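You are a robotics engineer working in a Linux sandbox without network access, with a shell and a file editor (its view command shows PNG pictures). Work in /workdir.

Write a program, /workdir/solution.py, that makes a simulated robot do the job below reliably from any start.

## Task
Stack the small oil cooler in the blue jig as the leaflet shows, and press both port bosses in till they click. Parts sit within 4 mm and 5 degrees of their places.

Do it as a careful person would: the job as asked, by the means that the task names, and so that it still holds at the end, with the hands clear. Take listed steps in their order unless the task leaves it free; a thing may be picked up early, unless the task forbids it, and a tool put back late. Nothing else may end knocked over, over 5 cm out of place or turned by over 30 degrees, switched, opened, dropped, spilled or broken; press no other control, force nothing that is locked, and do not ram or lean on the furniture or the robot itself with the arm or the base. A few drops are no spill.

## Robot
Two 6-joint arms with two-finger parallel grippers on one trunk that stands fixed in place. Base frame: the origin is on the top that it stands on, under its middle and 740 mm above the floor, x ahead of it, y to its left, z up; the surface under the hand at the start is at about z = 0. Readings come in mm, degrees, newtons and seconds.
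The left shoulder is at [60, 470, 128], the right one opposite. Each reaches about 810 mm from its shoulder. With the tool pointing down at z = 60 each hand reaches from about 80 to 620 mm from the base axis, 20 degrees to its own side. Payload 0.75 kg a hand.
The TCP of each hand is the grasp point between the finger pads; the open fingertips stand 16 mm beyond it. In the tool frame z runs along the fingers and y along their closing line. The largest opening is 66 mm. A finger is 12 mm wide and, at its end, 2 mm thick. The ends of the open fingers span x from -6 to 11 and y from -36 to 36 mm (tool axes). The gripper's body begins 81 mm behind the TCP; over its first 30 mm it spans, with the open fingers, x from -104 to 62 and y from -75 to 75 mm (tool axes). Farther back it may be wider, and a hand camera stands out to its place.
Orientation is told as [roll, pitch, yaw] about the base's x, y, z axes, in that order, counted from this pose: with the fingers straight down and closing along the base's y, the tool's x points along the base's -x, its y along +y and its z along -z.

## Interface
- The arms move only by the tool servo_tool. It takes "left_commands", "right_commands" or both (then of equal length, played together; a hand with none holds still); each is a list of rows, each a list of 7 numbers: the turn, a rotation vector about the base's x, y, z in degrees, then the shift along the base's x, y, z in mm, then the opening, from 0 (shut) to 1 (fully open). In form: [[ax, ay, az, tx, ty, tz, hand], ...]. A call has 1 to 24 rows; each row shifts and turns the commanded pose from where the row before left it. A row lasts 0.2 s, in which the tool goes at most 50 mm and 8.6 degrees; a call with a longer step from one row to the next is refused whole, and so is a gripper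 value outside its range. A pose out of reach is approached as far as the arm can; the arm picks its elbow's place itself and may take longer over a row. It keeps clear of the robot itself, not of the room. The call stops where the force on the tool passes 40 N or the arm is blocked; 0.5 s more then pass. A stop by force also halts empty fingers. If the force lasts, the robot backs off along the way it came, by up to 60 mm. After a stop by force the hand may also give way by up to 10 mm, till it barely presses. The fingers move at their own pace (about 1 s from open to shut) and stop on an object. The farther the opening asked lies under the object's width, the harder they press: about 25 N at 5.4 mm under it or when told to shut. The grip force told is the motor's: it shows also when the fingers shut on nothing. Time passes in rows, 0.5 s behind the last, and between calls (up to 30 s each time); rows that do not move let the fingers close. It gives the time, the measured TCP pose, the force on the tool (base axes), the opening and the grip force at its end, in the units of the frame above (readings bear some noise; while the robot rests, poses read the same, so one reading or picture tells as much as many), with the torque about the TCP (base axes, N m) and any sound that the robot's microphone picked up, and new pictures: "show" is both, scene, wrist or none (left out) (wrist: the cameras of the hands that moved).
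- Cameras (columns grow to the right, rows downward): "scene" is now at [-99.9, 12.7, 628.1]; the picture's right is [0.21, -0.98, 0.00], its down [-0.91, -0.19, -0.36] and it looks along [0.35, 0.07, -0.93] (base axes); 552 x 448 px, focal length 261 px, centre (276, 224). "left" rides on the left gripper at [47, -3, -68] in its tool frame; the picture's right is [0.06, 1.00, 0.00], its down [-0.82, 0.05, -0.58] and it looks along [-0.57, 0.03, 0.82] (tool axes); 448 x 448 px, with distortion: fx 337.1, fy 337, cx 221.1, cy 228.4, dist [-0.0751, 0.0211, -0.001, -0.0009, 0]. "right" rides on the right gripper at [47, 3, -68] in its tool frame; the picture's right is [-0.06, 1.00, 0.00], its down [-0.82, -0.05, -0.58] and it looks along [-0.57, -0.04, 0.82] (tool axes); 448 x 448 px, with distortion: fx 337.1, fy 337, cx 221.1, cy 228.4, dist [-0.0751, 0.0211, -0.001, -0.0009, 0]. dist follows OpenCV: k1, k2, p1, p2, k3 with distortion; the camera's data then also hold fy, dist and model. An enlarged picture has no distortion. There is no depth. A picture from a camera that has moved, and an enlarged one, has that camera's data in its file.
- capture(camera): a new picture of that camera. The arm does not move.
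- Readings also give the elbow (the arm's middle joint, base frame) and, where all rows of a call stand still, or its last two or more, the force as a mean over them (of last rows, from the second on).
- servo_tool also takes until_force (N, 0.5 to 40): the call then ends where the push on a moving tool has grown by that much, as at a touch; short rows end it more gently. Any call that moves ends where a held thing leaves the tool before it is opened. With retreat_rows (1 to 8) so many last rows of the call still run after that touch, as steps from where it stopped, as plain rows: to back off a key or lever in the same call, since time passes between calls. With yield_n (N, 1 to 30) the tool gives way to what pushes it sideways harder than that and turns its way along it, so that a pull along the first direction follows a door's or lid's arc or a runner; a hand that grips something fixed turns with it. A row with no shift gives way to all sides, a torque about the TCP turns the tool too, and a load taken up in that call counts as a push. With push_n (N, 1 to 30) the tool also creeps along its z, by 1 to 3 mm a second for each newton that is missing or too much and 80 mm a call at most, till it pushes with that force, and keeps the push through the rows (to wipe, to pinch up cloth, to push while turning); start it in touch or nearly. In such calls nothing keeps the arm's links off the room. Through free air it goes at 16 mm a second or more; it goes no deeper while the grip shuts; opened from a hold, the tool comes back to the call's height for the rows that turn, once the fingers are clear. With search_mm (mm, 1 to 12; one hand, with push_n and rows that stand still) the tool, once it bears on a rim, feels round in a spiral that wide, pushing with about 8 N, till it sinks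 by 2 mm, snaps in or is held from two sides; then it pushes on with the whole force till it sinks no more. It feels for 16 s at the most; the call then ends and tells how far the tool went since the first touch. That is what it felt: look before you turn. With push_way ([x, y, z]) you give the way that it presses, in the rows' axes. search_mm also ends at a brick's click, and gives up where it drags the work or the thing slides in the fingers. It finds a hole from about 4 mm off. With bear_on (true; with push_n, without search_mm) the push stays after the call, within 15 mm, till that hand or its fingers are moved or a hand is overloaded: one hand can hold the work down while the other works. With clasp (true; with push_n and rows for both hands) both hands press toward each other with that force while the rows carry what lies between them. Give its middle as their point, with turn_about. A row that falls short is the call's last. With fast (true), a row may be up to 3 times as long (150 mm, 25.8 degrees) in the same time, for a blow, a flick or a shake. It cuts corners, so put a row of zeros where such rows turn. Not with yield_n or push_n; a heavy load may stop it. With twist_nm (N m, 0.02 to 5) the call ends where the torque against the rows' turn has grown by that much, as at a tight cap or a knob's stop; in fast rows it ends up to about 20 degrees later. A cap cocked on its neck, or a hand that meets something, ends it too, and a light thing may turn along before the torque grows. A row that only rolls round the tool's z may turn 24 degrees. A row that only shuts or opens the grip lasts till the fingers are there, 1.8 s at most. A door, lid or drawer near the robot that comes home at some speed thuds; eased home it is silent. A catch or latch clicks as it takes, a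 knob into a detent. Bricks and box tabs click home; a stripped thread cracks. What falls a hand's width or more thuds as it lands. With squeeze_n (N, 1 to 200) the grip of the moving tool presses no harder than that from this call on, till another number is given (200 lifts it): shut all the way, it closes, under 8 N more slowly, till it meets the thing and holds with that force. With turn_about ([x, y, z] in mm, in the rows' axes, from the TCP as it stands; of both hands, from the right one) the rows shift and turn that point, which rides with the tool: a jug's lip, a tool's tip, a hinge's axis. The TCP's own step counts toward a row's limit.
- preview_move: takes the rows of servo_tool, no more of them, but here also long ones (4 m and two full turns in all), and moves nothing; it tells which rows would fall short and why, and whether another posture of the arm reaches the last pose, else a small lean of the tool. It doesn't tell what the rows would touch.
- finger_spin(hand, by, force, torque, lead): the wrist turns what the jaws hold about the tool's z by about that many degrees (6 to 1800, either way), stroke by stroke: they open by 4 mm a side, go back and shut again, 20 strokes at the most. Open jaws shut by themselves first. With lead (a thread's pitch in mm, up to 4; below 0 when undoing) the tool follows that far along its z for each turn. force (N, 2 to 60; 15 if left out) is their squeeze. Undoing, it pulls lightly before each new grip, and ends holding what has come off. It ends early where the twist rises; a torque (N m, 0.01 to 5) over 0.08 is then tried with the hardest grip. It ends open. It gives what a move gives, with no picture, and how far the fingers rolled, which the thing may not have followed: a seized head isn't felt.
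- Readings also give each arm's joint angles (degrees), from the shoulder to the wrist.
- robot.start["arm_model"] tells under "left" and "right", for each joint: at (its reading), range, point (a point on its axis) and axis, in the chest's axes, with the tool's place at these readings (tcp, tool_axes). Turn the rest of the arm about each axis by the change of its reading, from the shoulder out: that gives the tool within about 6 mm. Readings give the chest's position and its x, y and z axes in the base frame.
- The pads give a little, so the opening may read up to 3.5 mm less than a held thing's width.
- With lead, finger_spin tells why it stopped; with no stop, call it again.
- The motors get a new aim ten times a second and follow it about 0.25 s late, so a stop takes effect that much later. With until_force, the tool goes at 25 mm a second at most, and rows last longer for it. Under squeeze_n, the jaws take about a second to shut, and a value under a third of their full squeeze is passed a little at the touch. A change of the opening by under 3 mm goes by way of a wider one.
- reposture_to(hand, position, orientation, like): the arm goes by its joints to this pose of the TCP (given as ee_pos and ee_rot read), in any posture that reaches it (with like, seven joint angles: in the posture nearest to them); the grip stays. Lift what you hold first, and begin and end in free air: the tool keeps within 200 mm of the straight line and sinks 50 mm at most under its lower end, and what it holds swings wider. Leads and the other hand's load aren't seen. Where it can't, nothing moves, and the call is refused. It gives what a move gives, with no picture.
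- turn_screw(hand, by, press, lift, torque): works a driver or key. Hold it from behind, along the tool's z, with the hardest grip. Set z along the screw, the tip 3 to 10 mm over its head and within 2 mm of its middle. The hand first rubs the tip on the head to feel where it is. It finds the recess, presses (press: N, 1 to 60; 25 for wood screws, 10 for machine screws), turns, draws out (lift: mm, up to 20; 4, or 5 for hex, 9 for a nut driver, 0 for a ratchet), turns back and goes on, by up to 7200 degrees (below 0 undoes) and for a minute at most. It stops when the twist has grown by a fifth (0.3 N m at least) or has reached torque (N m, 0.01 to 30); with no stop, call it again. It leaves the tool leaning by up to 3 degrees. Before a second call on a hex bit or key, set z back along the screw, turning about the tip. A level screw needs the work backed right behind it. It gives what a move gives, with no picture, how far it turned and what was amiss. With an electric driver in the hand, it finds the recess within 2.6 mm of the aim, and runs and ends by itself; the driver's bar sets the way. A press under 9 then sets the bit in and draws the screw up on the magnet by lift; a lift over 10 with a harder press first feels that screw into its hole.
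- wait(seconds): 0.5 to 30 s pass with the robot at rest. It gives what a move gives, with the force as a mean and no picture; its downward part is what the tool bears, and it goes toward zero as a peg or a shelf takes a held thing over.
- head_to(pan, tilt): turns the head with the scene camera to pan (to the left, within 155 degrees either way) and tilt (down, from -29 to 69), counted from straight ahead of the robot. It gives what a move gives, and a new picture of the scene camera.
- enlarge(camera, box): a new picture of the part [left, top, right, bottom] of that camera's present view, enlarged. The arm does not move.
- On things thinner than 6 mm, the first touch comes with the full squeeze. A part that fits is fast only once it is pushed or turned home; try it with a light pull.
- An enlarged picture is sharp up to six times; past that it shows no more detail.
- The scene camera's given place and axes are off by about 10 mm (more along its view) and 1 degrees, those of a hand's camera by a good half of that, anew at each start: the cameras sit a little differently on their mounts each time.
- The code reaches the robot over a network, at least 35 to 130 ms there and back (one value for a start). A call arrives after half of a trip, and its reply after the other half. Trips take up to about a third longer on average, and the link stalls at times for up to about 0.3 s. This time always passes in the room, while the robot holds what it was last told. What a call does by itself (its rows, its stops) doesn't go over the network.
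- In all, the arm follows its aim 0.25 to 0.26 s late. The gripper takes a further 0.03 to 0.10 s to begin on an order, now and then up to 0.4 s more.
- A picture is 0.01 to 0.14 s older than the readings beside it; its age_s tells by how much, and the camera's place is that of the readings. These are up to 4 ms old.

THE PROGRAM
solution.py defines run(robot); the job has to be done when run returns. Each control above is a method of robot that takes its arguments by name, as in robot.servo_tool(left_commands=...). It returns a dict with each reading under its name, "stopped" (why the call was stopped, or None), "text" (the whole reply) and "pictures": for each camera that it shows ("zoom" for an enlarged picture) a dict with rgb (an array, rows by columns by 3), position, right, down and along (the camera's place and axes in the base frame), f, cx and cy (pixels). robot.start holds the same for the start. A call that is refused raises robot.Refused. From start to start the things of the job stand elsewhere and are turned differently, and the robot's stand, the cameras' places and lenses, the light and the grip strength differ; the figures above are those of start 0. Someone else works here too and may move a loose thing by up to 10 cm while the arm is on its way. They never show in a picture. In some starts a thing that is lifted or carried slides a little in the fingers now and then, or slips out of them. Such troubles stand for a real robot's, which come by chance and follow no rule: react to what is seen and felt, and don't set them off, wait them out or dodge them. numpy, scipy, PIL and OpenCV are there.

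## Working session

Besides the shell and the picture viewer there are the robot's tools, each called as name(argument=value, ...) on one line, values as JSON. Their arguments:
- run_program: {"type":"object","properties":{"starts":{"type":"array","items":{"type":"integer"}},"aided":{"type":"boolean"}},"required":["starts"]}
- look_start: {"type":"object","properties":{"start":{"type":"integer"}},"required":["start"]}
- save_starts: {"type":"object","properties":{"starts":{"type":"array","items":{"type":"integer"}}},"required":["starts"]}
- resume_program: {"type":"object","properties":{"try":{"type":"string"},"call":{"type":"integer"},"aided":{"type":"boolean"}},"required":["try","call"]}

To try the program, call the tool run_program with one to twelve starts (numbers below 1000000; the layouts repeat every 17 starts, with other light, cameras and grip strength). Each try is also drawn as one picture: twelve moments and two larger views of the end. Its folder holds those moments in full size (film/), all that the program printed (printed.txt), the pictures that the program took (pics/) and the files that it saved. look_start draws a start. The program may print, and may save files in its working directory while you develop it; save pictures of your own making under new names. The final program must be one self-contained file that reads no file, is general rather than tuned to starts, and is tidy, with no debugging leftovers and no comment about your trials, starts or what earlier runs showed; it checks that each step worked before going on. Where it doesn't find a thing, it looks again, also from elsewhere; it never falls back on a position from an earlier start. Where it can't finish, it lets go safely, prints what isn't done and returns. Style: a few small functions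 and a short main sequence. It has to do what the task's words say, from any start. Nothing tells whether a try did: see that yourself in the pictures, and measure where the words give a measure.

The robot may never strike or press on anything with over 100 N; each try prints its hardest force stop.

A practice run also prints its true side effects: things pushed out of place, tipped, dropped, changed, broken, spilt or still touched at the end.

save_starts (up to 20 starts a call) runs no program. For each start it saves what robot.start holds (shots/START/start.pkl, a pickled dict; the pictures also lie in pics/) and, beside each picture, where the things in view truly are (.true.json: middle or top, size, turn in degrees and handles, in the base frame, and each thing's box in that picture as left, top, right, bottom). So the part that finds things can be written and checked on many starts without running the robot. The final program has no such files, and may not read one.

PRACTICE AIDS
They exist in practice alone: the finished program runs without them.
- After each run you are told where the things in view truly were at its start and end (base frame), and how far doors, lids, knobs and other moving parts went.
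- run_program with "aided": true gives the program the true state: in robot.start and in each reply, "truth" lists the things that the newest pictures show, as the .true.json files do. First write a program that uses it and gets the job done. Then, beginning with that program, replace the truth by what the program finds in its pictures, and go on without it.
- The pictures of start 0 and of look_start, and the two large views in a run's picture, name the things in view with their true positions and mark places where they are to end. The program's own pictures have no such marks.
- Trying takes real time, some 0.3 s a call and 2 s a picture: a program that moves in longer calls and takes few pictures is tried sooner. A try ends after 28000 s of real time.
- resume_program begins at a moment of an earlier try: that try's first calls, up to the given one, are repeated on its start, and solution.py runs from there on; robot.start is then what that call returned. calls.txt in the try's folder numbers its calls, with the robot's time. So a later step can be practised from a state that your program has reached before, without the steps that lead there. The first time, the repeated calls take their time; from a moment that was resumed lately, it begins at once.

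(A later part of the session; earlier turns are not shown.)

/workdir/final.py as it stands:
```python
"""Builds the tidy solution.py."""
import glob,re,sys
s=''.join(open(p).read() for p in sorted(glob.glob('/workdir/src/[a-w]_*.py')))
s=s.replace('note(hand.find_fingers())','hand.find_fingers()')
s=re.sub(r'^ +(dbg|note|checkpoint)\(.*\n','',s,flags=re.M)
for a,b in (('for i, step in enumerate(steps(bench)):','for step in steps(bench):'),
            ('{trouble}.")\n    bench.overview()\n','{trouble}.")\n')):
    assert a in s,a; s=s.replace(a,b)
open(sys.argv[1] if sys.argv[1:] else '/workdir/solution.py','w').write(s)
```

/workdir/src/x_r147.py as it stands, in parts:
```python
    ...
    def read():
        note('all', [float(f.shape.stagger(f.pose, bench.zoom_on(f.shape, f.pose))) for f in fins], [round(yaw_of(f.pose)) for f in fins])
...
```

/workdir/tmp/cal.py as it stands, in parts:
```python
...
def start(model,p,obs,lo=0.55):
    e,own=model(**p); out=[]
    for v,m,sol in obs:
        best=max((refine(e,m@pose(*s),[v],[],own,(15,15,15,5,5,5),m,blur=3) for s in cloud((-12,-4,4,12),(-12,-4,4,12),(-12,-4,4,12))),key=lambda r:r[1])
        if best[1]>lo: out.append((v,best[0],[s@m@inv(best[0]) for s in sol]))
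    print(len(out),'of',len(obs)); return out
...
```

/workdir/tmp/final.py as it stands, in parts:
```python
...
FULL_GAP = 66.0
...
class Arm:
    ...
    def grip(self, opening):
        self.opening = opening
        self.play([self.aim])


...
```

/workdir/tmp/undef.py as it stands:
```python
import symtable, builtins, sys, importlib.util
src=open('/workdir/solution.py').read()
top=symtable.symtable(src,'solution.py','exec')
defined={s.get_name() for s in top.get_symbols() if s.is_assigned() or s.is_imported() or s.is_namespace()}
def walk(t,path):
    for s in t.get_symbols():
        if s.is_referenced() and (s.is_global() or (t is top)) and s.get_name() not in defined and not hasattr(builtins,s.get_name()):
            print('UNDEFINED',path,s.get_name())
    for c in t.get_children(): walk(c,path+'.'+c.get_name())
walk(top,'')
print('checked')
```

```bash
cd /workdir; sed -n 1576,1786p solution.py
```

```text
def check(bench, hand, thing):
    """Makes sure that the part has stayed in its seat, and takes note of how a broad one lies."""
    stand_back(bench, hand)
    seat, seen = thing.pose, bench.shows(thing)
    if seen is None:
        park(bench, hand)
        seen = bench.shows(thing)
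    if seen is None or thing.shape is BOSS and not has_clicked(hand):
        thing.lay(None)
        raise Trouble(f"the {thing.name} is not in its place")
    if isinstance(thing.shape, Fin):
        square_up(bench, hand, thing)
    if thing.shape in BROAD:
        thing.lay(level(seen, seat[2, 3]), bench.jig)
    if thing.shape is COVER and rides_on_rim(bench, seat, seen):
        raise Trouble(f"the {thing.name} rides on the header plate's rim")


# ---------------------------------------------------------------- the job

# Parts to take one from, the thing that carries its seat, the seat on that, and the height of the seat's mouth.
Step = namedtuple("Step", "things support seat entry")
TRIES = 6


def steps(bench):
    """The leaflet's steps. Tubes go in from the right and fins from the left, away from the hand that brings them."""
    yield Step([bench.tank], bench.jig, pose(z=JIG_FLOOR), 16)
    left = np.sign(bench.tank.pose[1, 0])
    for things, places in ((bench.tubes, TUBE_SLOTS), (bench.plates, PLATE_SLOTS)):
        for x in places:
            yield Step(things, bench.tank, pose(left * x, 0, 30 - SLOT_DEPTH), SLOT_DEPTH)
    for x in FIN_GAPS:
        yield Step(bench.fins, bench.tank, pose(-left * x, 0, 30), 94)
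    yield Step([bench.header], bench.tank, pose(z=110), 14)
    yield Step([bench.cover], bench.header, pose(z=HEADER_FLOOR), 6)
    bench.cover.shape = SEATED_COVER
    for x in PORTS:
        yield Step(bench.bosses, bench.cover, pose(x, 0, 32 - SPIGOT), SPIGOT)


def make_room(bench, hands, hand):
    for other in hands:
        if other is not hand:
            park(bench, other)


def free_spots(bench, thing, stances, served):
    """Poses of a part in the clear and in one of some stances, the nearest first, at which served gives a way for it."""
    old, obstacles = thing.pose, ROBOT + bench.solids(thing)
    shifts = sorted(cloud(range(-20, 361, 25), range(-350, 351, 25), [0]),
                    key=lambda p: np.linalg.norm(p - old[:3, 3]) + 3 * max(0, 240 - np.linalg.norm(p[:2] - BASES, axis=1).min()))
    shifts = [p for p in shifts if clearance(apply(stances[0], thing.shape.corners) + p, obstacles) > 35]
    for shift, stance in itertools.product(shifts[:40:2], stances):
        thing.lay(pose(*shift) @ stance)
        good = served()
        thing.lay(old)
        if good:
            yield pose(*shift) @ stance


def move_aside(bench, hands, thing, served, stances=None):
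    """Moves a part to a spot where it can be taken, by default upright; tells whether there was a way."""
    stances = stances or [pose(rz=yaw_of(thing.pose))]
    for spot in itertools.islice(free_spots(bench, thing, stances, served), 3 + 3 * len(stances)):
        way = choose(bench, hands, [thing], spot, 0)
        if way:
            make_room(bench, hands, way.hand)
            pick(bench, way)
            set_down(bench, way.hand, spot @ pose(rz=way.turn))
            thing.tried.clear()
            for hand in hands:
                hand.fixes.pop(thing, None)
            return True
    return False


def bring_out(bench, hands, thing, served):
    """Stands a part where served gives a way for it; a tipped boss may first need room, or to be laid on its side."""
    def can_turn_to(*stances):
        return lambda: any(choose(bench, hands, [thing], pose(*thing.pose[:2, 3]) @ stance, 0) for stance in stances)

    sides = [pose(rz=turn) @ ON_SIDE for turn in range(0, 360, 45)]
    for _ in range(3):
        if move_aside(bench, hands, thing, served) or not is_tipped(thing.pose):
            return
        if not (move_aside(bench, hands, thing, can_turn_to(UPRIGHT), sides)
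                or move_aside(bench, hands, thing, can_turn_to(*sides), [UPSIDE_DOWN])):
            return


def fit_in(bench, hands, step):
    """Does one step of the leaflet. A part that an earlier try has left in the seat is checked; the upper tank is set anew."""
    seat = step.support.pose @ step.seat
    there = [t for t in step.things if t.rack is bench.jig and np.linalg.norm((t.pose - seat)[:3, 3]) < 8]
    if there and there[0].shape is not COVER:
        return check(bench, there[0].tried[-1].hand, there[0])
    things = there or sorted([t for t in step.things if t.rack is not bench.jig], key=lambda t: t.pose[1, 3])

    def plan():
        return choose(bench, hands, things[::max(1, len(things) - 1)], seat, step.entry)

    way = plan()
    if not way and not things[0].rack:
        bring_out(bench, hands, things[0], plan)
        way = plan()
    if not way:
        raise Trouble(f"no hand can take the {things[0].name} to its place")
    make_room(bench, hands, way.hand)
    pick(bench, way)
    place(bench, way.hand, step, way.turn, way.height)
    check(bench, way.hand, way.thing)


def way_when_stacked(bench, hands, boss):
    """Whether a boss would get to the ports once the stack stands."""
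    later = copy.copy(bench)
    later.things = [bench.jig, bench.wall, bench.leaflet, *bench.racks, *bench.bosses, Thing("stack", STACK, HERE, bench.jig)]
    return all(choose(later, hands, [boss], bench.jig.pose @ pose(x, 0, 160.1), SPIGOT) for x in PORTS)


def free_boss(bench, hands, boss):
    """Moves a boss away from where the stack would shut it in."""
    if not way_when_stacked(bench, hands, boss):
        bring_out(bench, hands, boss, lambda: way_when_stacked(bench, hands, boss))


def put_back(bench, hand):
    """Returns the held part to where it was taken from."""
    rack, m = hand.thing.home
    if rack:
        place(bench, hand, Step([], rack, m, rack.shape.size[2] - RACK_FLOOR), 0, 145)
    else:
        hand.work_at(hand.thing)
        set_down(bench, hand, m)


def free_hands(bench, hands):
    """Lifts the hands out of the work, puts back what they hold, and parks them."""
    for hand in hands:
        if hand.parked:
            continue
        if "out of reach" in hand.reply["text"]:
            back_off(hand)
        if not (hand.thing and hand.grips(hand.thing)):
            hand.thing = None
            hand.grip(FULL_GAP)
        lowest = apply(hand.tool, hand.outside())[:, 2].min()
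        for rise in np.linspace(max(150 - lowest, 30), 0, 6):
            if posture(hand, raised(hand.tool, rise)) is not None:
                hand.move(raised(hand.tool, rise), 80, free=False)
                break
        if hand.thing:
            put_back(bench, hand)
        park(bench, hand)


def search(bench, hands, missing):
    """Looks with the hands' cameras for things that the head camera did not find, first where they were last."""
    spots = [t.spot * (1, 1, 0) for t in missing if t.spot.any()] + list(cloud((40, 190, 330), (-320, -110, 110, 320), [0]))
    while missing and spots:
        spots.sort(key=lambda spot: -np.linalg.norm(spot - missing[0].spot))
        spot = spots.pop()
        hand = hands[int(spot[1] < 0)]
        make_room(bench, hands, hand)
        hand.work_at(bench.jig)
        view = look_at(bench, hand, spot, np.degrees(np.arctan2(*(spot - hand.points[0])[1::-1])), 200)
        if view:
            bench.find(missing, [view], hand.solids())
            for boss in [thing for thing in missing if thing.shape is BOSS]:
                bench.find_stance(boss, view, hand.solids())
            missing = [thing for thing in missing if thing.local is None]
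    if missing:
        raise Trouble(f"the {missing[0].name} is nowhere to be seen")


def find_again(bench, loose):
    """Looks anew for the loose parts with the head camera; a boss that another part now covers is left where it was."""
    bosses = {thing: thing.local for thing in loose if thing.shape is BOSS}
    for thing in bench.find(loose, bench.overview()):
        if thing.shape in BROAD:
            bench.find_on_top(thing)
    others = [thing for thing in loose if thing not in bosses and thing.local is not None]
    for boss, before in bosses.items():
        if before is not None and any(overlap(BOSS, before, other.shape, other.pose) for other in others):
            boss.lay(before)
        else:
            bench.find_stance(boss, bench.zoom(boss.spot + cloud((-110, 110), (-110, 110), [0])))


def recover(bench, hands):
    """Frees the hands after a mishap, and looks anew for the parts."""
    free_hands(bench, hands)
    if bench.jig.local is None:
        return
    loose = [t for t in bench.loose if not t.rack]
    for hand, thing in itertools.product(hands, loose + bench.racks):
        hand.work_at(bench.jig)
        hand.fixes.pop(thing, None)
    find_again(bench, loose)
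    search(bench, hands, [thing for thing in loose if thing.local is None])
    for thing in [t for t in bench.things if t.local is None and t.home[0]]:
        thing.rack, thing.local = thing.home
        if bench.shows(thing) is None:
            thing.lay(None)
            raise Trouble(f"the {thing.name} has fallen")


def persist(bench, hands, action, *what):
```

```bash
cd /workdir; ls runs/059_start198/pics | grep png | sed -n 195,250p | tr '\n' ' '; echo; for s in 191 194; do echo $s; grep -n "head_to" runs/059_start$s/calls.txt | tr '\n' ';'; echo; ls runs/059_start$s/film | tr '\n' ' '; echo; done; cat mont.py
```

```text
739_zoom.png 740_zoom.png 741_zoom.png 742_zoom.png 743_zoom.png 744_zoom.png 749_right.png 753_right.png 757_right.png 761_right.png 765_right.png 769_right.png 773_right.png 781_left.png 785_left.png 789_left.png 793_left.png 797_left.png 801_left.png 806_scene.png 807_zoom.png 808_zoom.png 809_zoom.png 810_zoom.png 811_zoom.png 812_zoom.png 813_zoom.png 814_zoom.png 815_zoom.png 816_zoom.png 821_right.png 825_right.png 829_right.png 833_right.png 837_right.png 841_right.png 845_right.png 853_left.png 857_left.png 861_left.png 865_left.png 869_left.png 873_left.png 878_scene.png 879_zoom.png 880_zoom.png 881_zoom.png 882_zoom.png 883_zoom.png 884_zoom.png 885_zoom.png 886_zoom.png 887_zoom.png 888_zoom.png 893_right.png 897_right.png 
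191
7:7 10.7 s head_to;63:63 112.2 s head_to;744:744 1132.5 s head_to;
00_0s.png 01_47s.png 02_96s.png 03_138s.png 04_199s.png 05_315s.png 06_440s.png 07_674s.png 08_793s.png 09_929s.png 10_1132s.png 11_1281s.png 
194
7:7 7.7 s head_to;652:652 934.1 s head_to;
00_0s.png 01_43s.png 02_86s.png 03_140s.png 04_196s.png 05_276s.png 06_384s.png 07_528s.png 08_685s.png 09_844s.png 10_984s.png 11_1147s.png 
import sys,cv2,numpy as np,os
def mont(files,out,cols=3,scale=1.0,label=True):
    ims=[]
    for f in files:
        im=cv2.imread(f) if isinstance(f,str) else f
        im=cv2.resize(im,None,fx=scale,fy=scale,interpolation=cv2.INTER_CUBIC if scale>1 else cv2.INTER_AREA)
        if label and isinstance(f,str): cv2.putText(im,os.path.basename(f)[:-4],(4,16),0,0.5,(0,255,255),1)
        ims.append(im)
    h=max(i.shape[0] for i in ims); w=max(i.shape[1] for i in ims)
    ims=[cv2.copyMakeBorder(i,0,h-i.shape[0],0,w-i.shape[1],0) for i in ims]
    while len(ims)%cols: ims.append(ims[0]*0)
    cv2.imwrite(out,np.vstack([np.hstack(ims[i:i+cols]) for i in range(0,len(ims),cols)]))
if __name__=='__main__':
    mont(sys.argv[4:],sys.argv[1],int(sys.argv[2]),float(sys.argv[3]))
```

```bash
cd /workdir; ls runs/059_start198/pics | grep png | awk -F_ '$1>=590 && $1<=680' | tr '\n' ' '; echo; ls runs/059_start191/pics | grep png | awk -F_ '($1>=50 && $1<=66)||($1>=730&&$1<=747)' | tr '\n' ' '; echo;  ls runs/059_start194/pics | grep png | awk -F_ '($1>=638 && $1<=655)' | tr '\n' ' '
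P=runs/059_start198/pics; python3 mont.py tmp/b.png 4 0.8 $(ls $P/*.png | awk -F/ '{split($NF,a,"_"); if (a[1]==595||a[1]==602||a[1]==610||a[1]==625||a[1]==629||a[1]==637||a[1]==649) print}') runs/059_start198/film/11_1381s.png
```

```text
592_right.png 599_zoom.png 603_zoom.png 605_right.png 606_zoom.png 614_right.png 615_zoom.png 620_right.png 621_zoom.png 634_zoom.png 635_zoom.png 641_right.png 645_right.png 652_zoom.png 661_scene.png 662_zoom.png 663_zoom.png 664_zoom.png 665_zoom.png 666_zoom.png 667_zoom.png 668_zoom.png 669_zoom.png 670_zoom.png 671_zoom.png 676_right.png 680_right.png 
057_left.png 062_left.png 734_zoom.png 745_left.png 
638_zoom.png 650_zoom.png 651_zoom.png 
```

View /workdir/tmp/b.png

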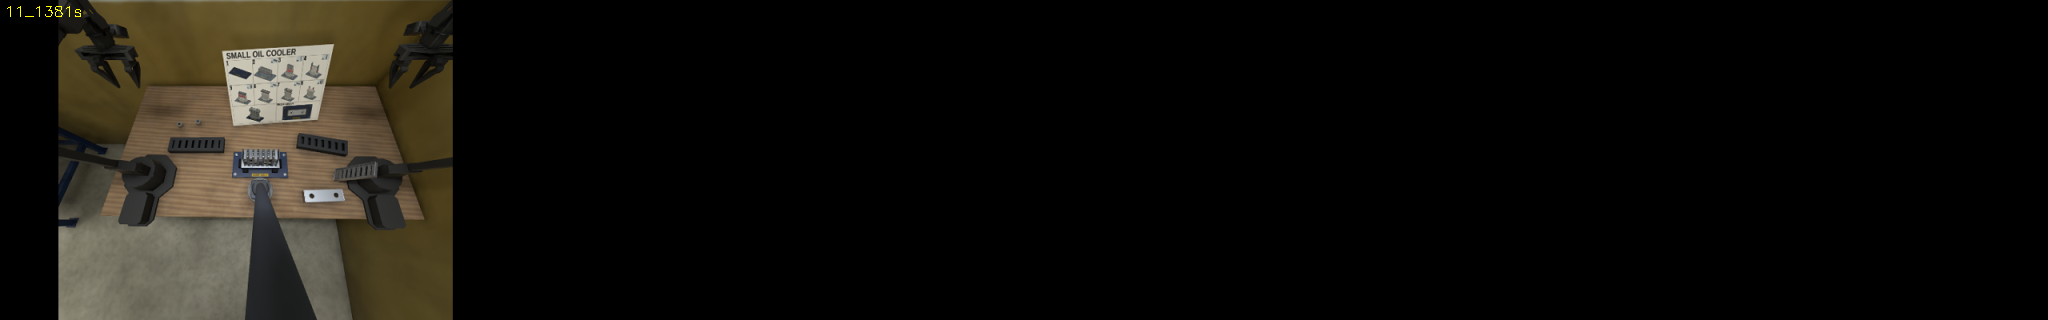

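```bash
cd /workdir; P=runs/059_start198/pics; python3 mont.py tmp/b.png 4 0.8 $P/641_right.png $P/645_right.png $P/652_zoom.png $P/661_scene.png $P/676_right.png $P/680_right.png $(ls $P/*_right.png | awk -F/ '{split($NF,a,"_"); if (a[1]>680 && a[1]<705) print}' | head -6)
for s in 191 194; do ls runs/059_start$s/pics | grep scene.png | tr '\n' ' '; echo; done
```

```text
000_scene.png 008_scene.png 078_scene.png 799_scene.png 
000_scene.png 008_scene.png 705_scene.png 
```

View /workdir/tmp/b.png

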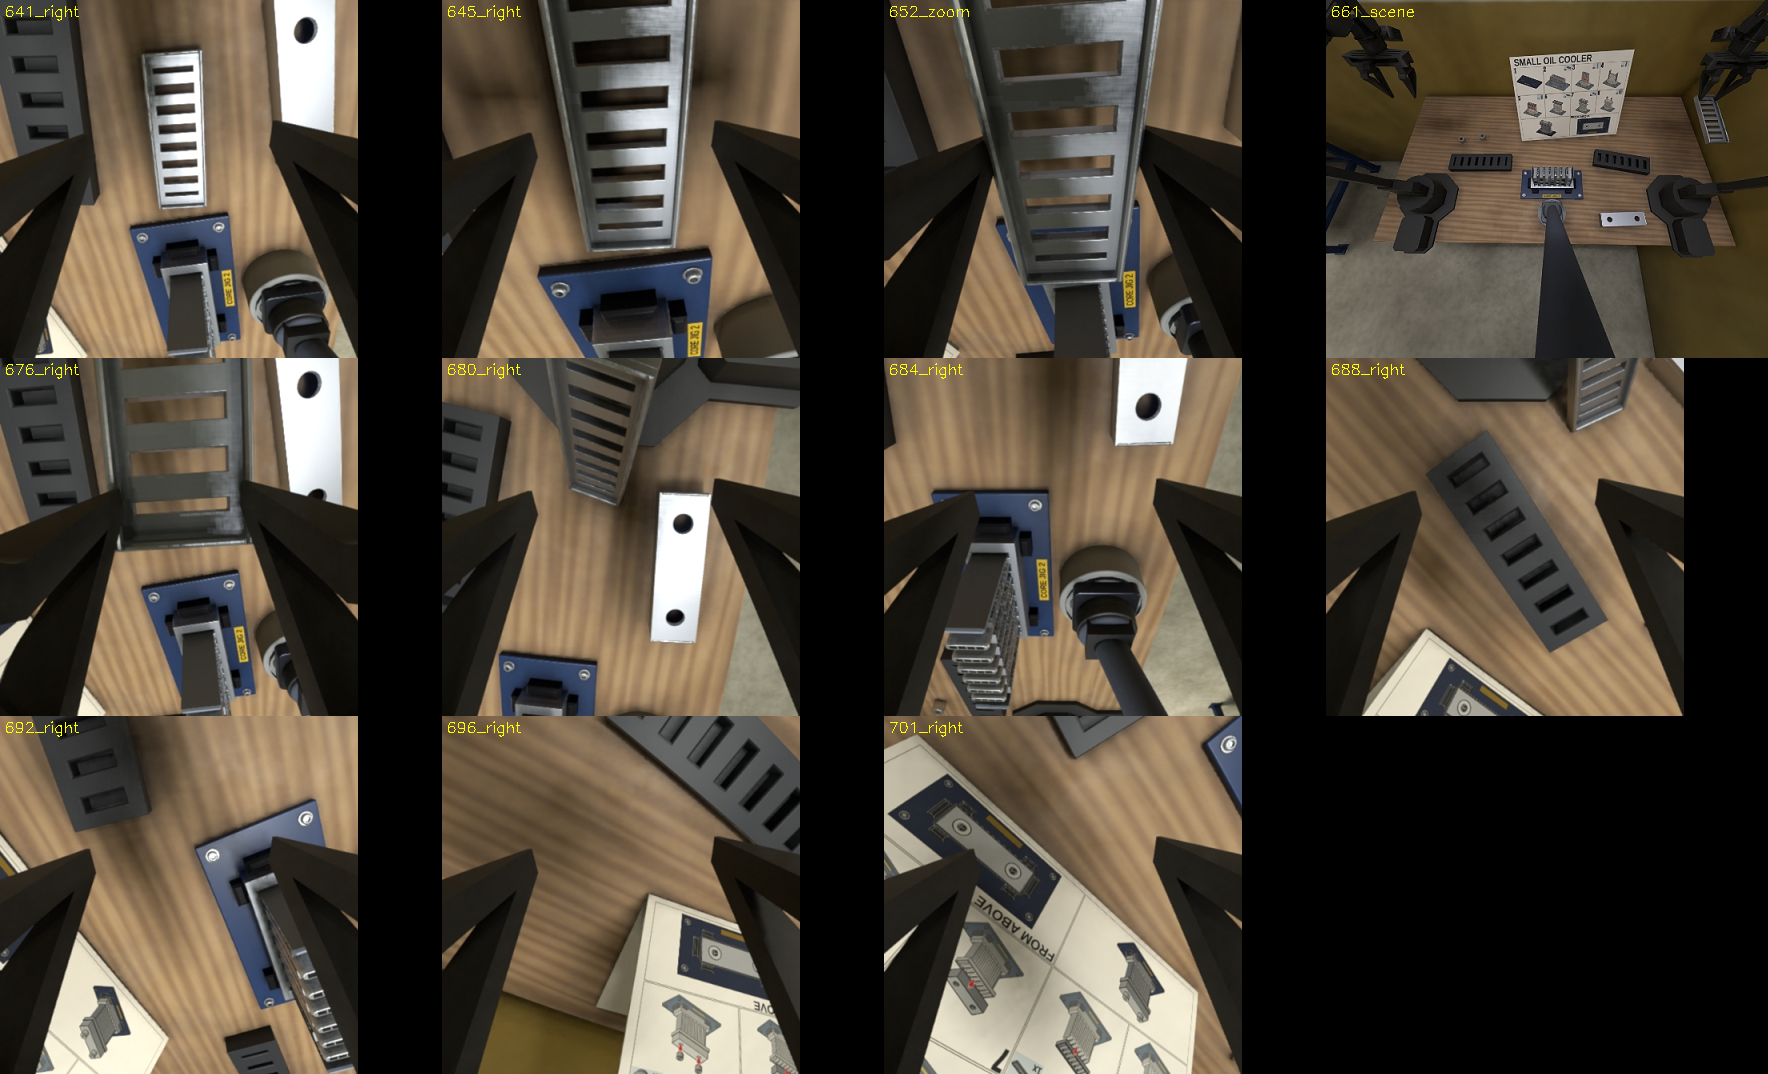

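```bash
cd /workdir; grep -n "^class Hand" solution.py; sed -n "$(grep -n '^class Hand' solution.py | cut -d: -f1),+215p" solution.py
```

```text
825:class Hand(Arm):
class Hand(Arm):
    """An arm with its camera's pose in the tool (eye) and the thing that it holds, at the pose hold in the tool."""

    def __init__(self, robot, side, wall):
        super().__init__(robot, side)
        self.lens, self.wall = View(robot.start["pictures"][side]), wall
        self.eye = inv(self.tool) @ self.lens.camera
        self.thing, self.hold, self.place, self.fixes, self.parked = None, None, None, {}, False

    @property
    def load(self):
        """The pose of the held thing."""
        return self.tool @ self.hold

    def grips(self, thing):
        return abs(self.gap - thing.shape.size[1] + 1) < 4

    def lens_at(self, tool):
        """The camera as it would be aimed from a pose of the tool."""
        self.lens.camera = tool @ self.eye
        return self.lens

    def view(self, points=None):
        """A picture of the hand's camera, enlarged to some points if these are given."""
        lens = self.lens_at(self.tool)
        if points is None:
            return View(self.robot.capture(camera=self.side)["pictures"][self.side], lens.camera)
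        return View(self.robot.enlarge(camera=self.side, box=lens.box(points))["pictures"]["zoom"], lens.camera)

    def solids(self, whole=False):
        """The fingers, or the whole gripper, as things that hide others."""
        gap, back = self.gap + (2 if self.thing else 0), inv(self.tool)
        return [s @ back for s in finger_solids(gap) + (body_solids(gap) if whole else [])]

    def find_fingers(self):
        """Measures where the camera sits on the gripper, from the open fingers in its picture."""
        view, edges = self.view(), finger_edges(self.gap)
        view.camera = self.eye
        fits = [refine(edges, pose(*start), [view], spread=(8, 8, 8, 0.3, 0.3, 0.3), prior=HERE, blur=3)
                for start in cloud((-6, 0, 6), (-6, 0, 6), (-6, 6))]
        m, share, _ = max(fits, key=lambda found: found[1])
        if share > 0.75:
            self.eye = inv(m) @ self.eye
        return share > 0.75

    def work_at(self, place):
        """Takes up the corrections and the sag that were last found at this place; tells whether there are any."""
        self.place = place
        if place in self.fixes:
            self.shift, self.bias, self.friction[:, 0] = self.fixes[place]
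        return place in self.fixes

    def correct(self, seen, truth):
        super().correct(seen, truth)
        self.fixes[self.place] = self.shift, self.bias, self.friction[:, 0].copy()

    def outside(self):
        """Points on the gripper and on what it holds, in the tool's axes."""
        if not self.thing:
            return np.vstack([BODY, finger_points(self.opening)])
        return np.vstack([BODY, finger_points(self.gap), apply(self.hold, self.thing.shape.corners)])


# ---------------------------------------------------------------- the bench as the head camera sees it

BASES = np.array([(60, -470), (60, 470)])
FEET = [block(pose(*base), a, a, 0, z) for base in BASES for a, z in ((190, 12), (130, 160))]
PLINTH = [(161, 490, 8), (161, 428, 8), (102, 369, 0), (16, 369, 0), (-31, 416, 0)]      # the left base plate's inner rim
PLINTHS = Shape((200, 980, 8), [line(a, b, np.cross((0, 0, side), b - a), DARK, 5) for side in (1, -1)
                                for rim in [np.array(PLINTH) * (1, side, 1)] for a, b in zip(rim, rim[1:])])
TRUNK_FOOT = block(HERE, 105, 105, 0, 30)
ROBOT = [*FEET, TRUNK_FOOT, block(HERE, 60, 60, 0, 900)]


class Thing:
    """A part with its last known pose; one that stands in a rack or in the jig keeps its pose within that."""

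    def __init__(self, name, shape, local=None, rack=None):
        self.name, self.shape, self.local, self.rack = name, shape, local, rack
        self.home = rack, local     # where it was taken from
        self.spot = np.zeros(3)     # where it was last
        self.tried = []             # the ways of taking it that have not got it anywhere

    @property
    def pose(self):
        return self.rack.pose @ self.local if self.rack else self.local

    def lay(self, m, rack=None):
        self.local, self.rack = inv(rack.pose) @ m if rack else m, rack
        self.spot = self.spot if m is None else m[:3, 3]

    def solids(self):
        return [s @ inv(self.pose) for s in self.shape.solids]

    def outline(self, view):
        return moved(self.pose, self.shape.outline(apply(inv(self.pose), view.camera[:3, 3])))


class Bench:
    def __init__(self, robot):
        self.robot, self.levelling = robot, HERE
        self.jig, self.leaflet = Thing("jig", JIG), Thing("leaflet", LEAFLET)
        self.wall = Thing("wall", WALL, pose(330, BASES[0, 1] - 150))       # taken to be close by till it is seen
        self.tank, self.header, self.cover = Thing("lower tank", TANK), Thing("header plate", HEADER), Thing("upper tank", COVER)
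        self.bosses = [Thing(f"boss {i}", BOSS) for i in (1, 2)]
        self.racks = [Thing("tube rack", TUBE_RACK), Thing("fin rack", FIN_RACK)]
        self.tubes, self.plates, self.fins = (
            [Thing(f"{name} {i + 1}", shape, pose(x, 0, RACK_FLOOR), rack) for i, x in enumerate(places)]
            for name, shape, places, rack in (("tube", TUBE, RACK_TUBES, self.racks[0]),
                                              ("side plate", PLATE, RACK_PLATES, self.racks[0]),
                                              ("fin strip", FIN, RACK_FINS, self.racks[1])))
        self.loose = [self.tank, self.header, self.cover, *self.bosses]
        self.things = [self.jig, self.wall, self.leaflet, *self.loose, *self.racks, *self.tubes, *self.plates, *self.fins]
        self.whole = None

    def known(self, but=()):
        """The things that stand at a known place, without some and what stands in those."""
        return [t for t in self.things if (t.rack or t).local is not None and t not in but and t.rack not in but]

    def solids(self, *but):
        return [s for t in self.known(but) for s in t.solids()]

    def group(self, thing):
        """A thing and what stands in it."""
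        return [thing] + [t for t in self.things if t.rack is thing]

    def outline(self, thing):
        """The shape of a thing together with what stands in it."""
        items = [(t.shape, t.local) for t in self.group(thing)[1:]]
        return joined(thing.shape, items) if items else thing.shape

    def fit_group(self, thing, view, solids, about, spread):
        """Fits a thing with all in it, as moving with the pose about; gives what fit gives."""
        group = self.group(thing)
        edges = moved(inv(about), np.vstack([t.outline(view) for t in group]))
        return fit(edges, about, view, solids + self.solids(thing), [s @ about for t in group for s in t.solids()], spread)

    def levelled(self, picture):
        view = View(picture)
        view.camera = self.levelling @ view.camera
        return view

    def zoom(self, points):
        return self.levelled(self.robot.enlarge(camera="scene", box=self.whole.box(points))["pictures"]["zoom"])

    def zoom_on(self, shape, m, margin=15):
        return self.zoom(apply(m, shape.corners + margin * np.sign(shape.corners - (0, 0, 1))))

    def overview(self):
        self.whole = self.levelled(self.robot.head_to(pan=0, tilt=69)["pictures"]["scene"])
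        return [self.zoom(cloud((-110, 440), ys, [20])) for ys in ((-20, 490), (-490, 20))] + [self.whole]

    def find(self, things, views, solids=()):
        """Looks for the things all over the table; the best fits take their places first. Gives those not found."""
        shapes, solids = {thing: self.outline(thing) for thing in things}, [*solids, *FEET, *self.solids(*things)]
        fits, eye = {shape: scan(shape, views, solids) for shape in set(shapes.values())}, views[0].camera[:3, 3]
        for thing in things:
            thing.lay(None)
        for share, m, thing in sorted([(*fit, t) for t in things for fit in fits[shapes[t]]],
                                      key=lambda fit: (-fit[0], np.linalg.norm(fit[1][:3, 3] - fit[2].spot))):
            if thing.local is None and share > (0.45 if thing in self.racks else 0.68) and not any(
                    overlap(thing.shape, m, t.shape, t.pose) or overlap(t.shape, t.pose, thing.shape, m)
                    for t in self.known([self.wall])):
                thing.lay(on_table(m, thing.shape.edges[:, 2].mean(), eye))
        return [thing for thing in things if thing.local is None]

    def find_on_top(self, thing):
        """Looks for a fallen part on top of the racks, and of the jig with all that is in it."""
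        best, shape = 0.62, thing.shape
        for under in [self.jig, *self.racks]:
            top = raised(under.pose, self.outline(under).size[2])
            wide = self.zoom(apply(top, cloud((-190, 190), (-130, 130), [0])))
            _, m = max(scan(shape, [wide], FEET, [top[:3, 3]]), key=lambda fit: fit[0])
            share, m = locate(shape, m, [self.zoom_on(shape, m)], 8, 3, FEET, (8, 3, 3))
            m = on_table(inv(top) @ m, shape.edges[:, 2].mean(), apply(inv(top), wide.camera[:3, 3]))
            if share > best and (abs(m[:2, 3]) < under.shape.size[:2] / 2 + 10).all():
                best = share
                thing.lay(top @ m)

    def find_stance(self, boss, view, solids=()):
        """Finds how a boss rests where it has been seen, or else anywhere around where it was last."""
        shifts = [0] if boss.local is not None else cloud((-70, 0, 70), (-70, 0, 70), [0])
        solids = [*solids, *FEET, TRUNK_FOOT, *self.solids(boss)]
        turns = [range(0, 360, 12 if abs(stance[2, 2]) < 0.9 else 360) for stance in STANCES]
        fits = [(*locate_boss(view, boss.spot + shift, stance, solids, its_turns), stance)
                for shift in shifts for stance, its_turns in zip(STANCES, turns)]
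        share, m, stance = max(fits, key=lambda fit: fit[0])
        if share > 0.56:
            boss.lay(on_table(m, 14, view.camera[:3, 3]) @ stance)

    def shows(self, thing):
        """Whether the head camera sees a part where it is taken to be; gives the pose that it sees, or None."""
        shape, m = thing.shape, thing.pose
        view = self.zoom_on(shape, m)
        seen, share, _ = fit(shape.outline(apply(inv(m), view.camera[:3, 3])), m, view, self.solids(thing), shape.solids,
                             (2.5, 2.5, 0.5, 0.5, 1, 1))
        return seen if shape.shows(m, view, share) else None

    def find_wall(self, view):
        """The wall on the right stands where the table ends."""
        (score, m), = Plan([view], (330, -720), 330, 0, 3).search(WALL.edges, pose(330, -770), (3, 170), range(-6, 7), count=1)
        if score > 0.25:
            self.wall.lay(m)

    def realign(self, views, change):
        """Learns that all that the head camera shows is truly moved by change."""
        self.levelling = change @ self.levelling
        for view in views:
            view.camera = change @ view.camera

    def survey(self):
        """Levels the camera by the jig, centres it by the arms' base plates, and finds all else; gives what is missing."""
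        views = self.overview()
        share, m = max(scan(JIG, views, []), key=lambda fit: fit[0])
        if share < 0.6:
            raise Trouble("the jig is nowhere to be seen")
```

```bash
cd /workdir; for f in park travel look_at pick stand_back back_off; do sed -n "/^def $f(/,/^$/p" solution.py; done; sed -n "/^def pick(/,/^# ---/p" solution.py | tail -n +2 | head -70; cat runs/059_start198/pics/676_right.json | head -c 600
```

```text
def park(bench, hand):
    hand.opening = FULL_GAP
    if not hand.parked:
        travel(bench, hand, pose(320, 0.96 * hand.points[0, 1], 260, ry=15) @ DOWN)
    hand.parked = True

def travel(bench, hand, tool):
    """Takes the hand through free air to a pose."""
    hand.parked = False
    for stops in routes(bench, hand, hand.joints, hand.joints_for(tool)):
        track = sweep(stops, 4.0)
        if robot_allows(hand, [hand.forward(q)[0] for q in track[::-1][::len(track) // 20 + 1][::-1]]):
            return hand.follow([hand.joints + 0.4 * (track[0] - hand.joints)] + track)
    raise Trouble(f"the {hand.side} arm has no way there")

def look_at(bench, hand, point, yaw, size):
    """Takes the hand to where its camera sees a thing of some size at a point; gives the picture."""
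    for turn, pitch, distance in itertools.product((0, 35, -35, 180), (-10, 0, -25, 15, -40), (2.3, 2.9)):
        sight = hand.eye[:3, 3] + (distance + size / 400) * (TIP - hand.eye[:3, 3])
        tool = pose(*point, rz=yaw + turn) @ pose(ry=-pitch) @ DOWN @ pose(*-sight)
        joints = posture(hand, tool)
        if (joints is not None and clearance(apply(tool, hand.outside()), ROBOT + bench.solids()) > 25
                and reachable(hand, joints, joints, 0)):
            hand.opening = FULL_GAP
            travel(bench, hand, tool)
            return hand.view()
    return None

def pick(bench, way):
    thing, hand, base = way.thing, way.hand, way.thing.rack or way.thing
    thing.tried.append(way)
    hand.opening = FULL_GAP
    visit(bench, hand, base, yaw_of(thing.pose))
    tool = raised(thing.pose @ way.grasp @ leaning(way.lean), 2.5 * is_tipped(thing.pose))      # the tips stay off the table
    slide, slant = slide_out(bench, thing), not thing.rack
    top = level(thing.pose, apply(thing.pose, thing.shape.corners)[:, 2].max())
    far, middling, near = (backed(tool, top[2, 3] - apply(tool, TIP)[2] + gap, slant) for gap in (45, 18, 6))
    travel(bench, hand, far)
    hand.move(middling)
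    view = hand.view(apply(top, cloud((-35, 35), (-35, 35), [0])) if thing.shape is BOSS else None)
    sight_in(bench, hand, base, view, top, (5, 5, 4, 1, 1, 2))
    hand.opening = opening_for(thing.shape)
    hand.move(near, 60)
    hand.settle(near, TIP, (1.5, 1.5, 4, 1, 1, 1))
    hand.approach(tool, 60)
    hand.settle(tool, TIP, (1, 1, 1.2, 0.8, 0.8, 0.8))
    hand.grip(0)
    if not hand.grips(thing):
        raise Trouble(f"the fingers missed the {thing.name}")
    before, lift = thing.pose, lift_for(thing)
    hand.thing, thing.home = thing, (thing.rack, thing.local if thing.rack else pose(*slide) @ before)
    hand.hold = inv(hand.tool @ leaning(-way.lean)) @ before
    thing.lay(None)
    if slide.any():
        hand.move(pose(*slide[:2], 2) @ hand.tool, 40, free=False)
    track = hand.straight(raised(hand.tool, 28), 50)
    hand.follow(track + hand.straight(backed(hand.tool, lift, slant), 150, track[-1]))
    see_held(bench, hand, close_view(hand), GRIPPED, SUNK)

def stand_back(bench, hand):
    """Takes the hand out of the head camera's view of the jig."""
    roll = hand.joints[5]
    joints = hand.joints_for(pose(290, 0.64 * hand.points[0, 1], 275) @ DOWN)
    travel(bench, hand, hand.tool_at(np.r_[joints[:5], roll]))

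def back_off(hand):
    """Steps up and away from the edge of what the robot allows."""
    for shift in sorted(cloud(range(-30, 31, 15), range(-30, 31, 15), [25]), key=np.linalg.norm):
        aim = pose(*shift) @ hand.aim
        if robot_allows(hand, [aim] + [pose(*around) @ aim for around in cloud(*[(-11, 11)] * 3)]):
            hand.play([aim])
            return

    thing, hand, base = way.thing, way.hand, way.thing.rack or way.thing
    thing.tried.append(way)
    hand.opening = FULL_GAP
    visit(bench, hand, base, yaw_of(thing.pose))
    tool = raised(thing.pose @ way.grasp @ leaning(way.lean), 2.5 * is_tipped(thing.pose))      # the tips stay off the table
    slide, slant = slide_out(bench, thing), not thing.rack
    top = level(thing.pose, apply(thing.pose, thing.shape.corners)[:, 2].max())
    far, middling, near = (backed(tool, top[2, 3] - apply(tool, TIP)[2] + gap, slant) for gap in (45, 18, 6))
    travel(bench, hand, far)
    hand.move(middling)
    view = hand.view(apply(top, cloud((-35, 35), (-35, 35), [0])) if thing.shape is BOSS else None)
    sight_in(bench, hand, base, view, top, (5, 5, 4, 1, 1, 2))
    hand.opening = opening_for(thing.shape)
    hand.move(near, 60)
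    hand.settle(near, TIP, (1.5, 1.5, 4, 1, 1, 1))
    hand.approach(tool, 60)
    hand.settle(tool, TIP, (1, 1, 1.2, 0.8, 0.8, 0.8))
    hand.grip(0)
    if not hand.grips(thing):
        raise Trouble(f"the fingers missed the {thing.name}")
    before, lift = thing.pose, lift_for(thing)
    hand.thing, thing.home = thing, (thing.rack, thing.local if thing.rack else pose(*slide) @ before)
    hand.hold = inv(hand.tool @ leaning(-way.lean)) @ before
    thing.lay(None)
    if slide.any():
        hand.move(pose(*slide[:2], 2) @ hand.tool, 40, free=False)
    track = hand.straight(raised(hand.tool, 28), 50)
    hand.follow(track + hand.straight(backed(hand.tool, lift, slant), 150, track[-1]))
    see_held(bench, hand, close_view(hand), GRIPPED, SUNK)


# ---------------------------------------------------------------- placing
{"position": [82.2, -301.7, 262.9], "right": [-0.9629, 0.2491, -0.1033], "down": [0.1718, 0.8622, 0.4764], "along": [0.2077, 0.441, -0.8732], "f": 337.1, "cx": 221.1, "cy": 228.4, "fy": 337.0, "dist": [-0.0751, 0.0211, -0.001, -0.0009, 0], "model": "radial", "age_s": 0.112}
```

```bash
cd /workdir; sed -n '/    def grip(/,/^$/p;/    def play(/,/^$/p;/    def follow(/,/^$/p' solution.py; grep -n "FULL_GAP =" solution.py; grep -n "def free_hands" src/*.py
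cat > tmp/diag198.py <<'E'
def run(robot):
    def tell(name, r):
        print(name, r["right_ee_pos"], r["right_finger_gap"], r["right_grip_force"], r["right_wrist_force"], r.get("stopped"))
    print(robot.start["text"][:900])
    tell("start", robot.start)
    robot.capture(camera="right"); robot.capture(camera="scene")
    r = robot.servo_tool(right_commands=[[0, 0, 0, 0, 0, 0, 1.0]], show="both"); tell("opened", r)
    gap = r["right_finger_gap"]
    if gap < 58:
        o = max(gap - 12, 0) / 66
        r = robot.servo_tool(right_commands=[[0, 0, 0, 0, 0, 0, o]], show="both"); tell("narrowed", r)
        r = robot.servo_tool(right_commands=[[0, 0, 0, 0, 0, 10, o]] * 5, show="both"); tell("lifted", r)
        r = robot.servo_tool(right_commands=[[0, 0, 0, 0, 0, 0, 1.0]], show="both"); tell("opened", r)
E
cp tmp/diag198.py solution.py
```

```text
    def play(self, aims, **options):
        """Sends the motors through these aims; tells whether they ran to the end."""
        rows = []
        for aim in aims:
            step = offset(self.aim, aim)
            parts = int(max(np.linalg.norm(step[:3]) / 49, np.linalg.norm(step[3:]) / 8.5)) + 1
            rows += [self.row(step / parts)] * parts
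            self.aim = aim
        for i in range(0, len(rows), 24):
            self.note(self.robot.servo_tool(**{self.side + "_commands": rows[i:i + 24]}, **options))
            self.sounds += str(self.reply.get("heard", ""))
            if self.reply["stopped"] or "out of reach" in self.reply["text"]:
                self.aim = self.forward(self.joints)[0]
                self.doubt[:, 0, 0] += 0.5
                return False
        return True

    def follow(self, track, free=True):
        """Drives along a track, easing into its end."""
        last = track[-1] - (track[-2] if len(track) > 1 else self.joints)
        if abs(last).max() > 0.7:
            track = track[:-1] + [track[-1] - share * last for share in (0.35, 0.1, 0)]
        self.drive(track, free)

    def grip(self, opening):
        self.opening = opening
        self.play([self.aim])

528:FULL_GAP = 66.0
src/j_main.py:124:def free_hands(bench, hands):
```

resume_program(try="059_start198", call=604)

```text
start 198: the program ran to its end; ended at 877 s after 6 calls; force stops 0; side effects: none; picture: runs/060_start198/film.png
truly, at the start (base frame, mm): lower tank middle [58.0, 283.0, 15.0], turned -164.0 degrees; flat tube middle [209.0, 366.0, 64.0], turned -89.0 degrees; flat tube middle [209.0, 336.0, 64.0], turned -89.0 degrees; flat tube middle [209.0, 306.0, 64.0], turned -89.0 degrees; flat tube middle [210.0, 276.0, 64.0], turned -89.0 degrees; flat tube middle [210.0, 246.0, 64.0], turned -89.0 degrees; flat tube middle [210.0, 216.0, 64.0], turned -89.0 degrees; side plate middle [208.0, 394.0, 64.0], turned -89.0 degrees; side plate middle [211.0, 184.0, 64.0], turned -89.0 degrees; fin strip middle [232.0, -198.0, 46.0], turned -101.0 degrees; fin strip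 middle [226.0, -228.0, 46.0], turned -101.0 degrees; fin strip middle [220.0, -257.0, 46.0], turned -101.0 degrees; fin strip middle [214.0, -286.0, 46.0], turned -101.0 degrees; fin strip middle [208.0, -316.0, 46.0], turned -101.0 degrees; fin strip middle [202.0, -345.0, 46.0], turned -101.0 degrees; fin strip middle [197.0, -375.0, 46.0], turned -101.0 degrees
truly, at the end (base frame, mm): lower tank middle [120.0, 0.0, 25.0], turned -90.0 degrees; flat tube middle [120.0, 47.0, 76.0], turned -90.0 degrees; flat tube middle [120.0, 28.0, 76.0], turned -90.0 degrees; flat tube middle [120.0, 9.0, 76.0], turned -90.0 degrees; flat tube middle [120.0, -10.0, 76.0], turned -90.0 degrees; flat tube middle [120.0, -30.0, 76.0], turned -90.0 degrees; flat tube middle [120.0, -49.0, 76.0], turned -90.0 degrees; side plate middle [120.0, 66.0, 76.0], turned 90.0 degrees; side plate middle [120.0, -66.0, 76.0], turned -90.0 degrees; fin strip middle [119.0, 58.0, 80.0], turned -90.0 degrees; fin strip middle [120.0, 38.0, 80.0], turned -90.0 degrees; fin strip middle [119.0, 18.0, 80.0], turned -90.0 degrees; fin strip middle [119.0, 0.0, 80.0], turned -90.0 degrees; fin strip middle [119.0, -20.0, 80.0], turned -90.0 degrees; fin strip middle [119.0, -39.0, 80.0], turned -90.0 degrees; header plate middle [120.0, -61.0, 128.0], turned 90.0 degrees
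time: 867.5
left_ee_pos: [319.6, 459.6, 263.9]
left_ee_rot: [2.0, 16.9, 0.4]
left_wrist_force: [0.3, -0.1, 0.7]
left_torque: [-0.02, 0.01, -0.02]
left_finger_gap: 66.0
left_grip_force: 0.1
left_joint angles: [3.1, -7.7, 0.0, 93.6, -1.1, 111.1, 2.9]
left_elbow: [78.0, 468.0, 433.6]
right_ee_pos: [120.8, 4.8, 164.1]
right_ee_rot: [-3.8, -1.2, 88.2]
right_wrist_force: [-0.1, 6.8, 2.0]
right_torque: [-0.16, 0.0, -0.04]
right_finger_gap: 0.0
right_grip_force: 24.3
right_joint angles: [84.3, 23.4, 0.0, 69.7, -3.7, 85.5, -3.7]
right_elbow: [76.6, -295.8, 381.0]
right joints allow a turn about the tool's z of: [170.0, -170.0]
chest position: [0.0, -0.0, 127.9]
chest axes: [[1.0, 0.0, 0.0], [0.0, 1.0, 0.0], [0.0, 0.0, 1.0]]
head pan, tilt: [0.1, 68.8]
stopped in row 19 (right hand): the held thing left the tool; the commanded pose is now the measured one
start [120.8, 4.8, 164.1] 0.0 24.3 [-0.1, 6.8, 2.0] stopped in row 19 (right hand): the held thing left the tool; the commanded pose is now the measured one
opened [121.7, 4.3, 163.9] 43.9 0.0 [0.4, 0.8, -1.0] None
narrowed [121.7, 4.3, 163.9] 31.6 0.0 [1.3, 1.1, -0.6] None
lifted [121.5, 4.0, 214.8] 31.6 0.1 [-0.7, -5.9, -3.4] None
opened [121.5, 4.0, 215.1] 66.0 0.0 [-0.1, -1.1, -0.7] None
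```

```bash
cd /workdir; cp solution_059.py solution.py; ls -dt runs/* | head -2
```

```text
runs/060_start198
runs/059_start198
```

```bash
cd /workdir; ls runs/060_start198/pics/*.png; python3 mont.py tmp/b.png 5 0.75 runs/060_start198/pics/*.png; sed -n 120,145p src/j_main.py
```

```text
runs/060_start198/pics/656_right.png
runs/060_start198/pics/657_scene.png
runs/060_start198/pics/658_right.png
runs/060_start198/pics/658_scene.png
runs/060_start198/pics/659_right.png
runs/060_start198/pics/659_scene.png
runs/060_start198/pics/660_right.png
runs/060_start198/pics/660_scene.png
runs/060_start198/pics/661_right.png
runs/060_start198/pics/661_scene.png
        hand.work_at(hand.thing)
        set_down(bench, hand, m)


def free_hands(bench, hands):
    """Lifts the hands out of the work, puts back what they hold, and parks them."""
    for hand in hands:
        if hand.parked:
            continue
        if "out of reach" in hand.reply["text"]:
            back_off(hand)
        if not (hand.thing and hand.grips(hand.thing)):
            hand.thing = None
            hand.grip(FULL_GAP)
        lowest = apply(hand.tool, hand.outside())[:, 2].min()
        for rise in np.linspace(max(150 - lowest, 30), 0, 6):
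            if posture(hand, raised(hand.tool, rise)) is not None:
                hand.move(raised(hand.tool, rise), 80, free=False)
                break
        if hand.thing:
            put_back(bench, hand)
        park(bench, hand)


def search(bench, hands, missing):
    """Looks with the hands' cameras for things that the head camera did not find, first where they were last."""
```

View /workdir/tmp/b.png

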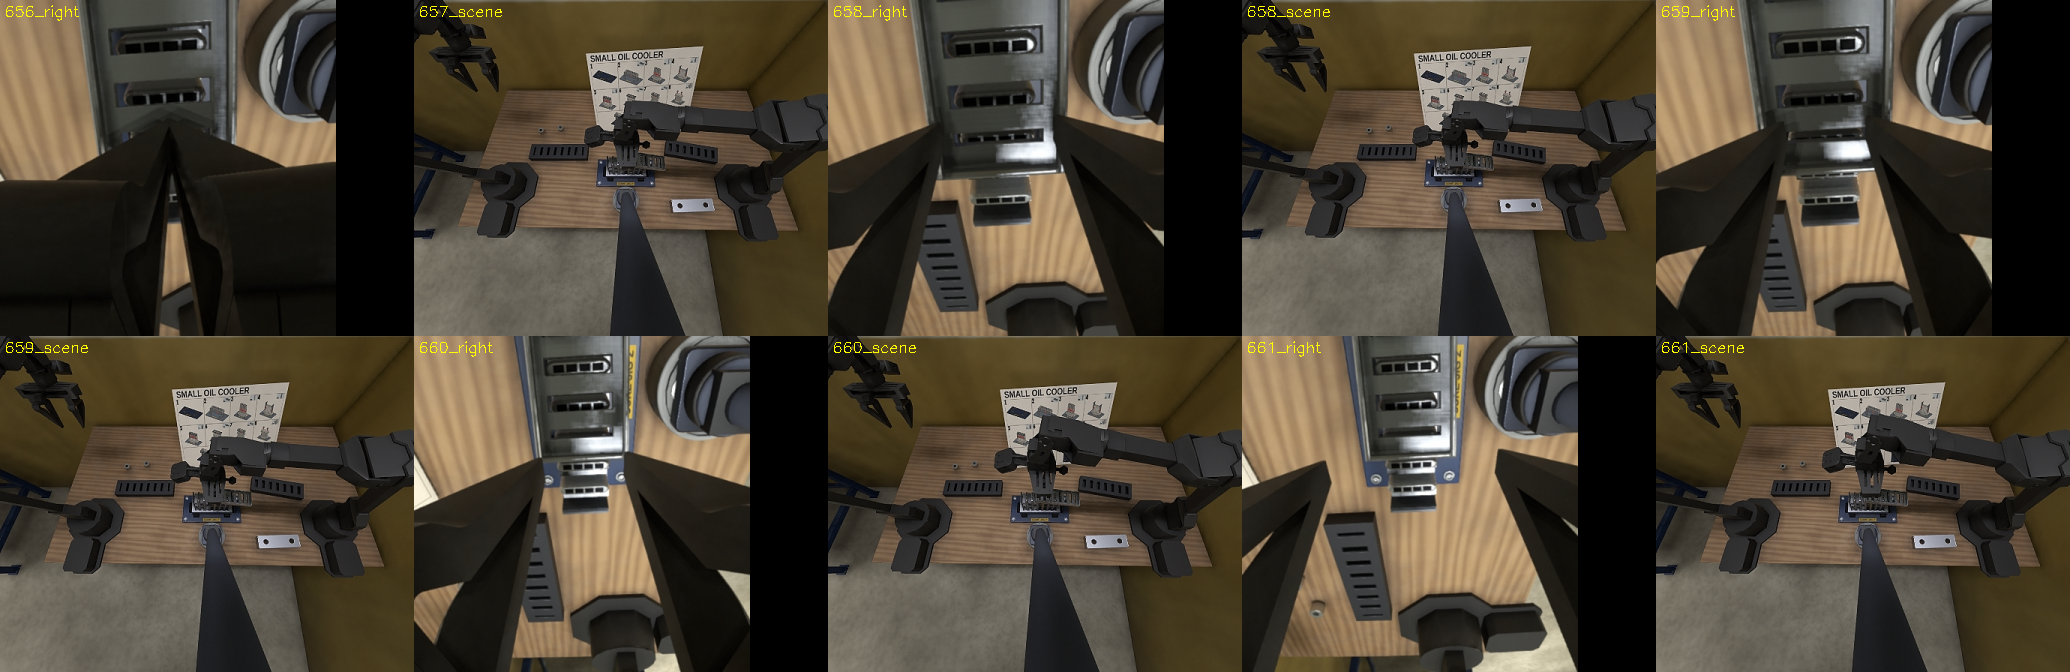

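```bash
cd /workdir; cp -r src src_old15; python3 - <<'E'
p='src/j_main.py'; s=open(p).read()
a="""            hand.thing = None
            hand.grip(FULL_GAP)
        lowest"""
b="""            hand.thing = None
            hand.grip(FULL_GAP if hand.gap > 12 else 18)    # opened wide, shut fingers could catch inside a fallen tray
        lowest"""
assert s.count(a)==1
open(p,'w').write(s.replace(a,b))
E
python3 final.py; diff solution_059.py solution.py; python3 tmp/undef.py; python3 -c "import solution"; cp solution.py solution_061.py
```

```text
1724c1724
<             hand.grip(FULL_GAP)
---
>             hand.grip(FULL_GAP if hand.gap > 12 else 18)    # opened wide, shut fingers could catch inside a fallen tray
checked
```

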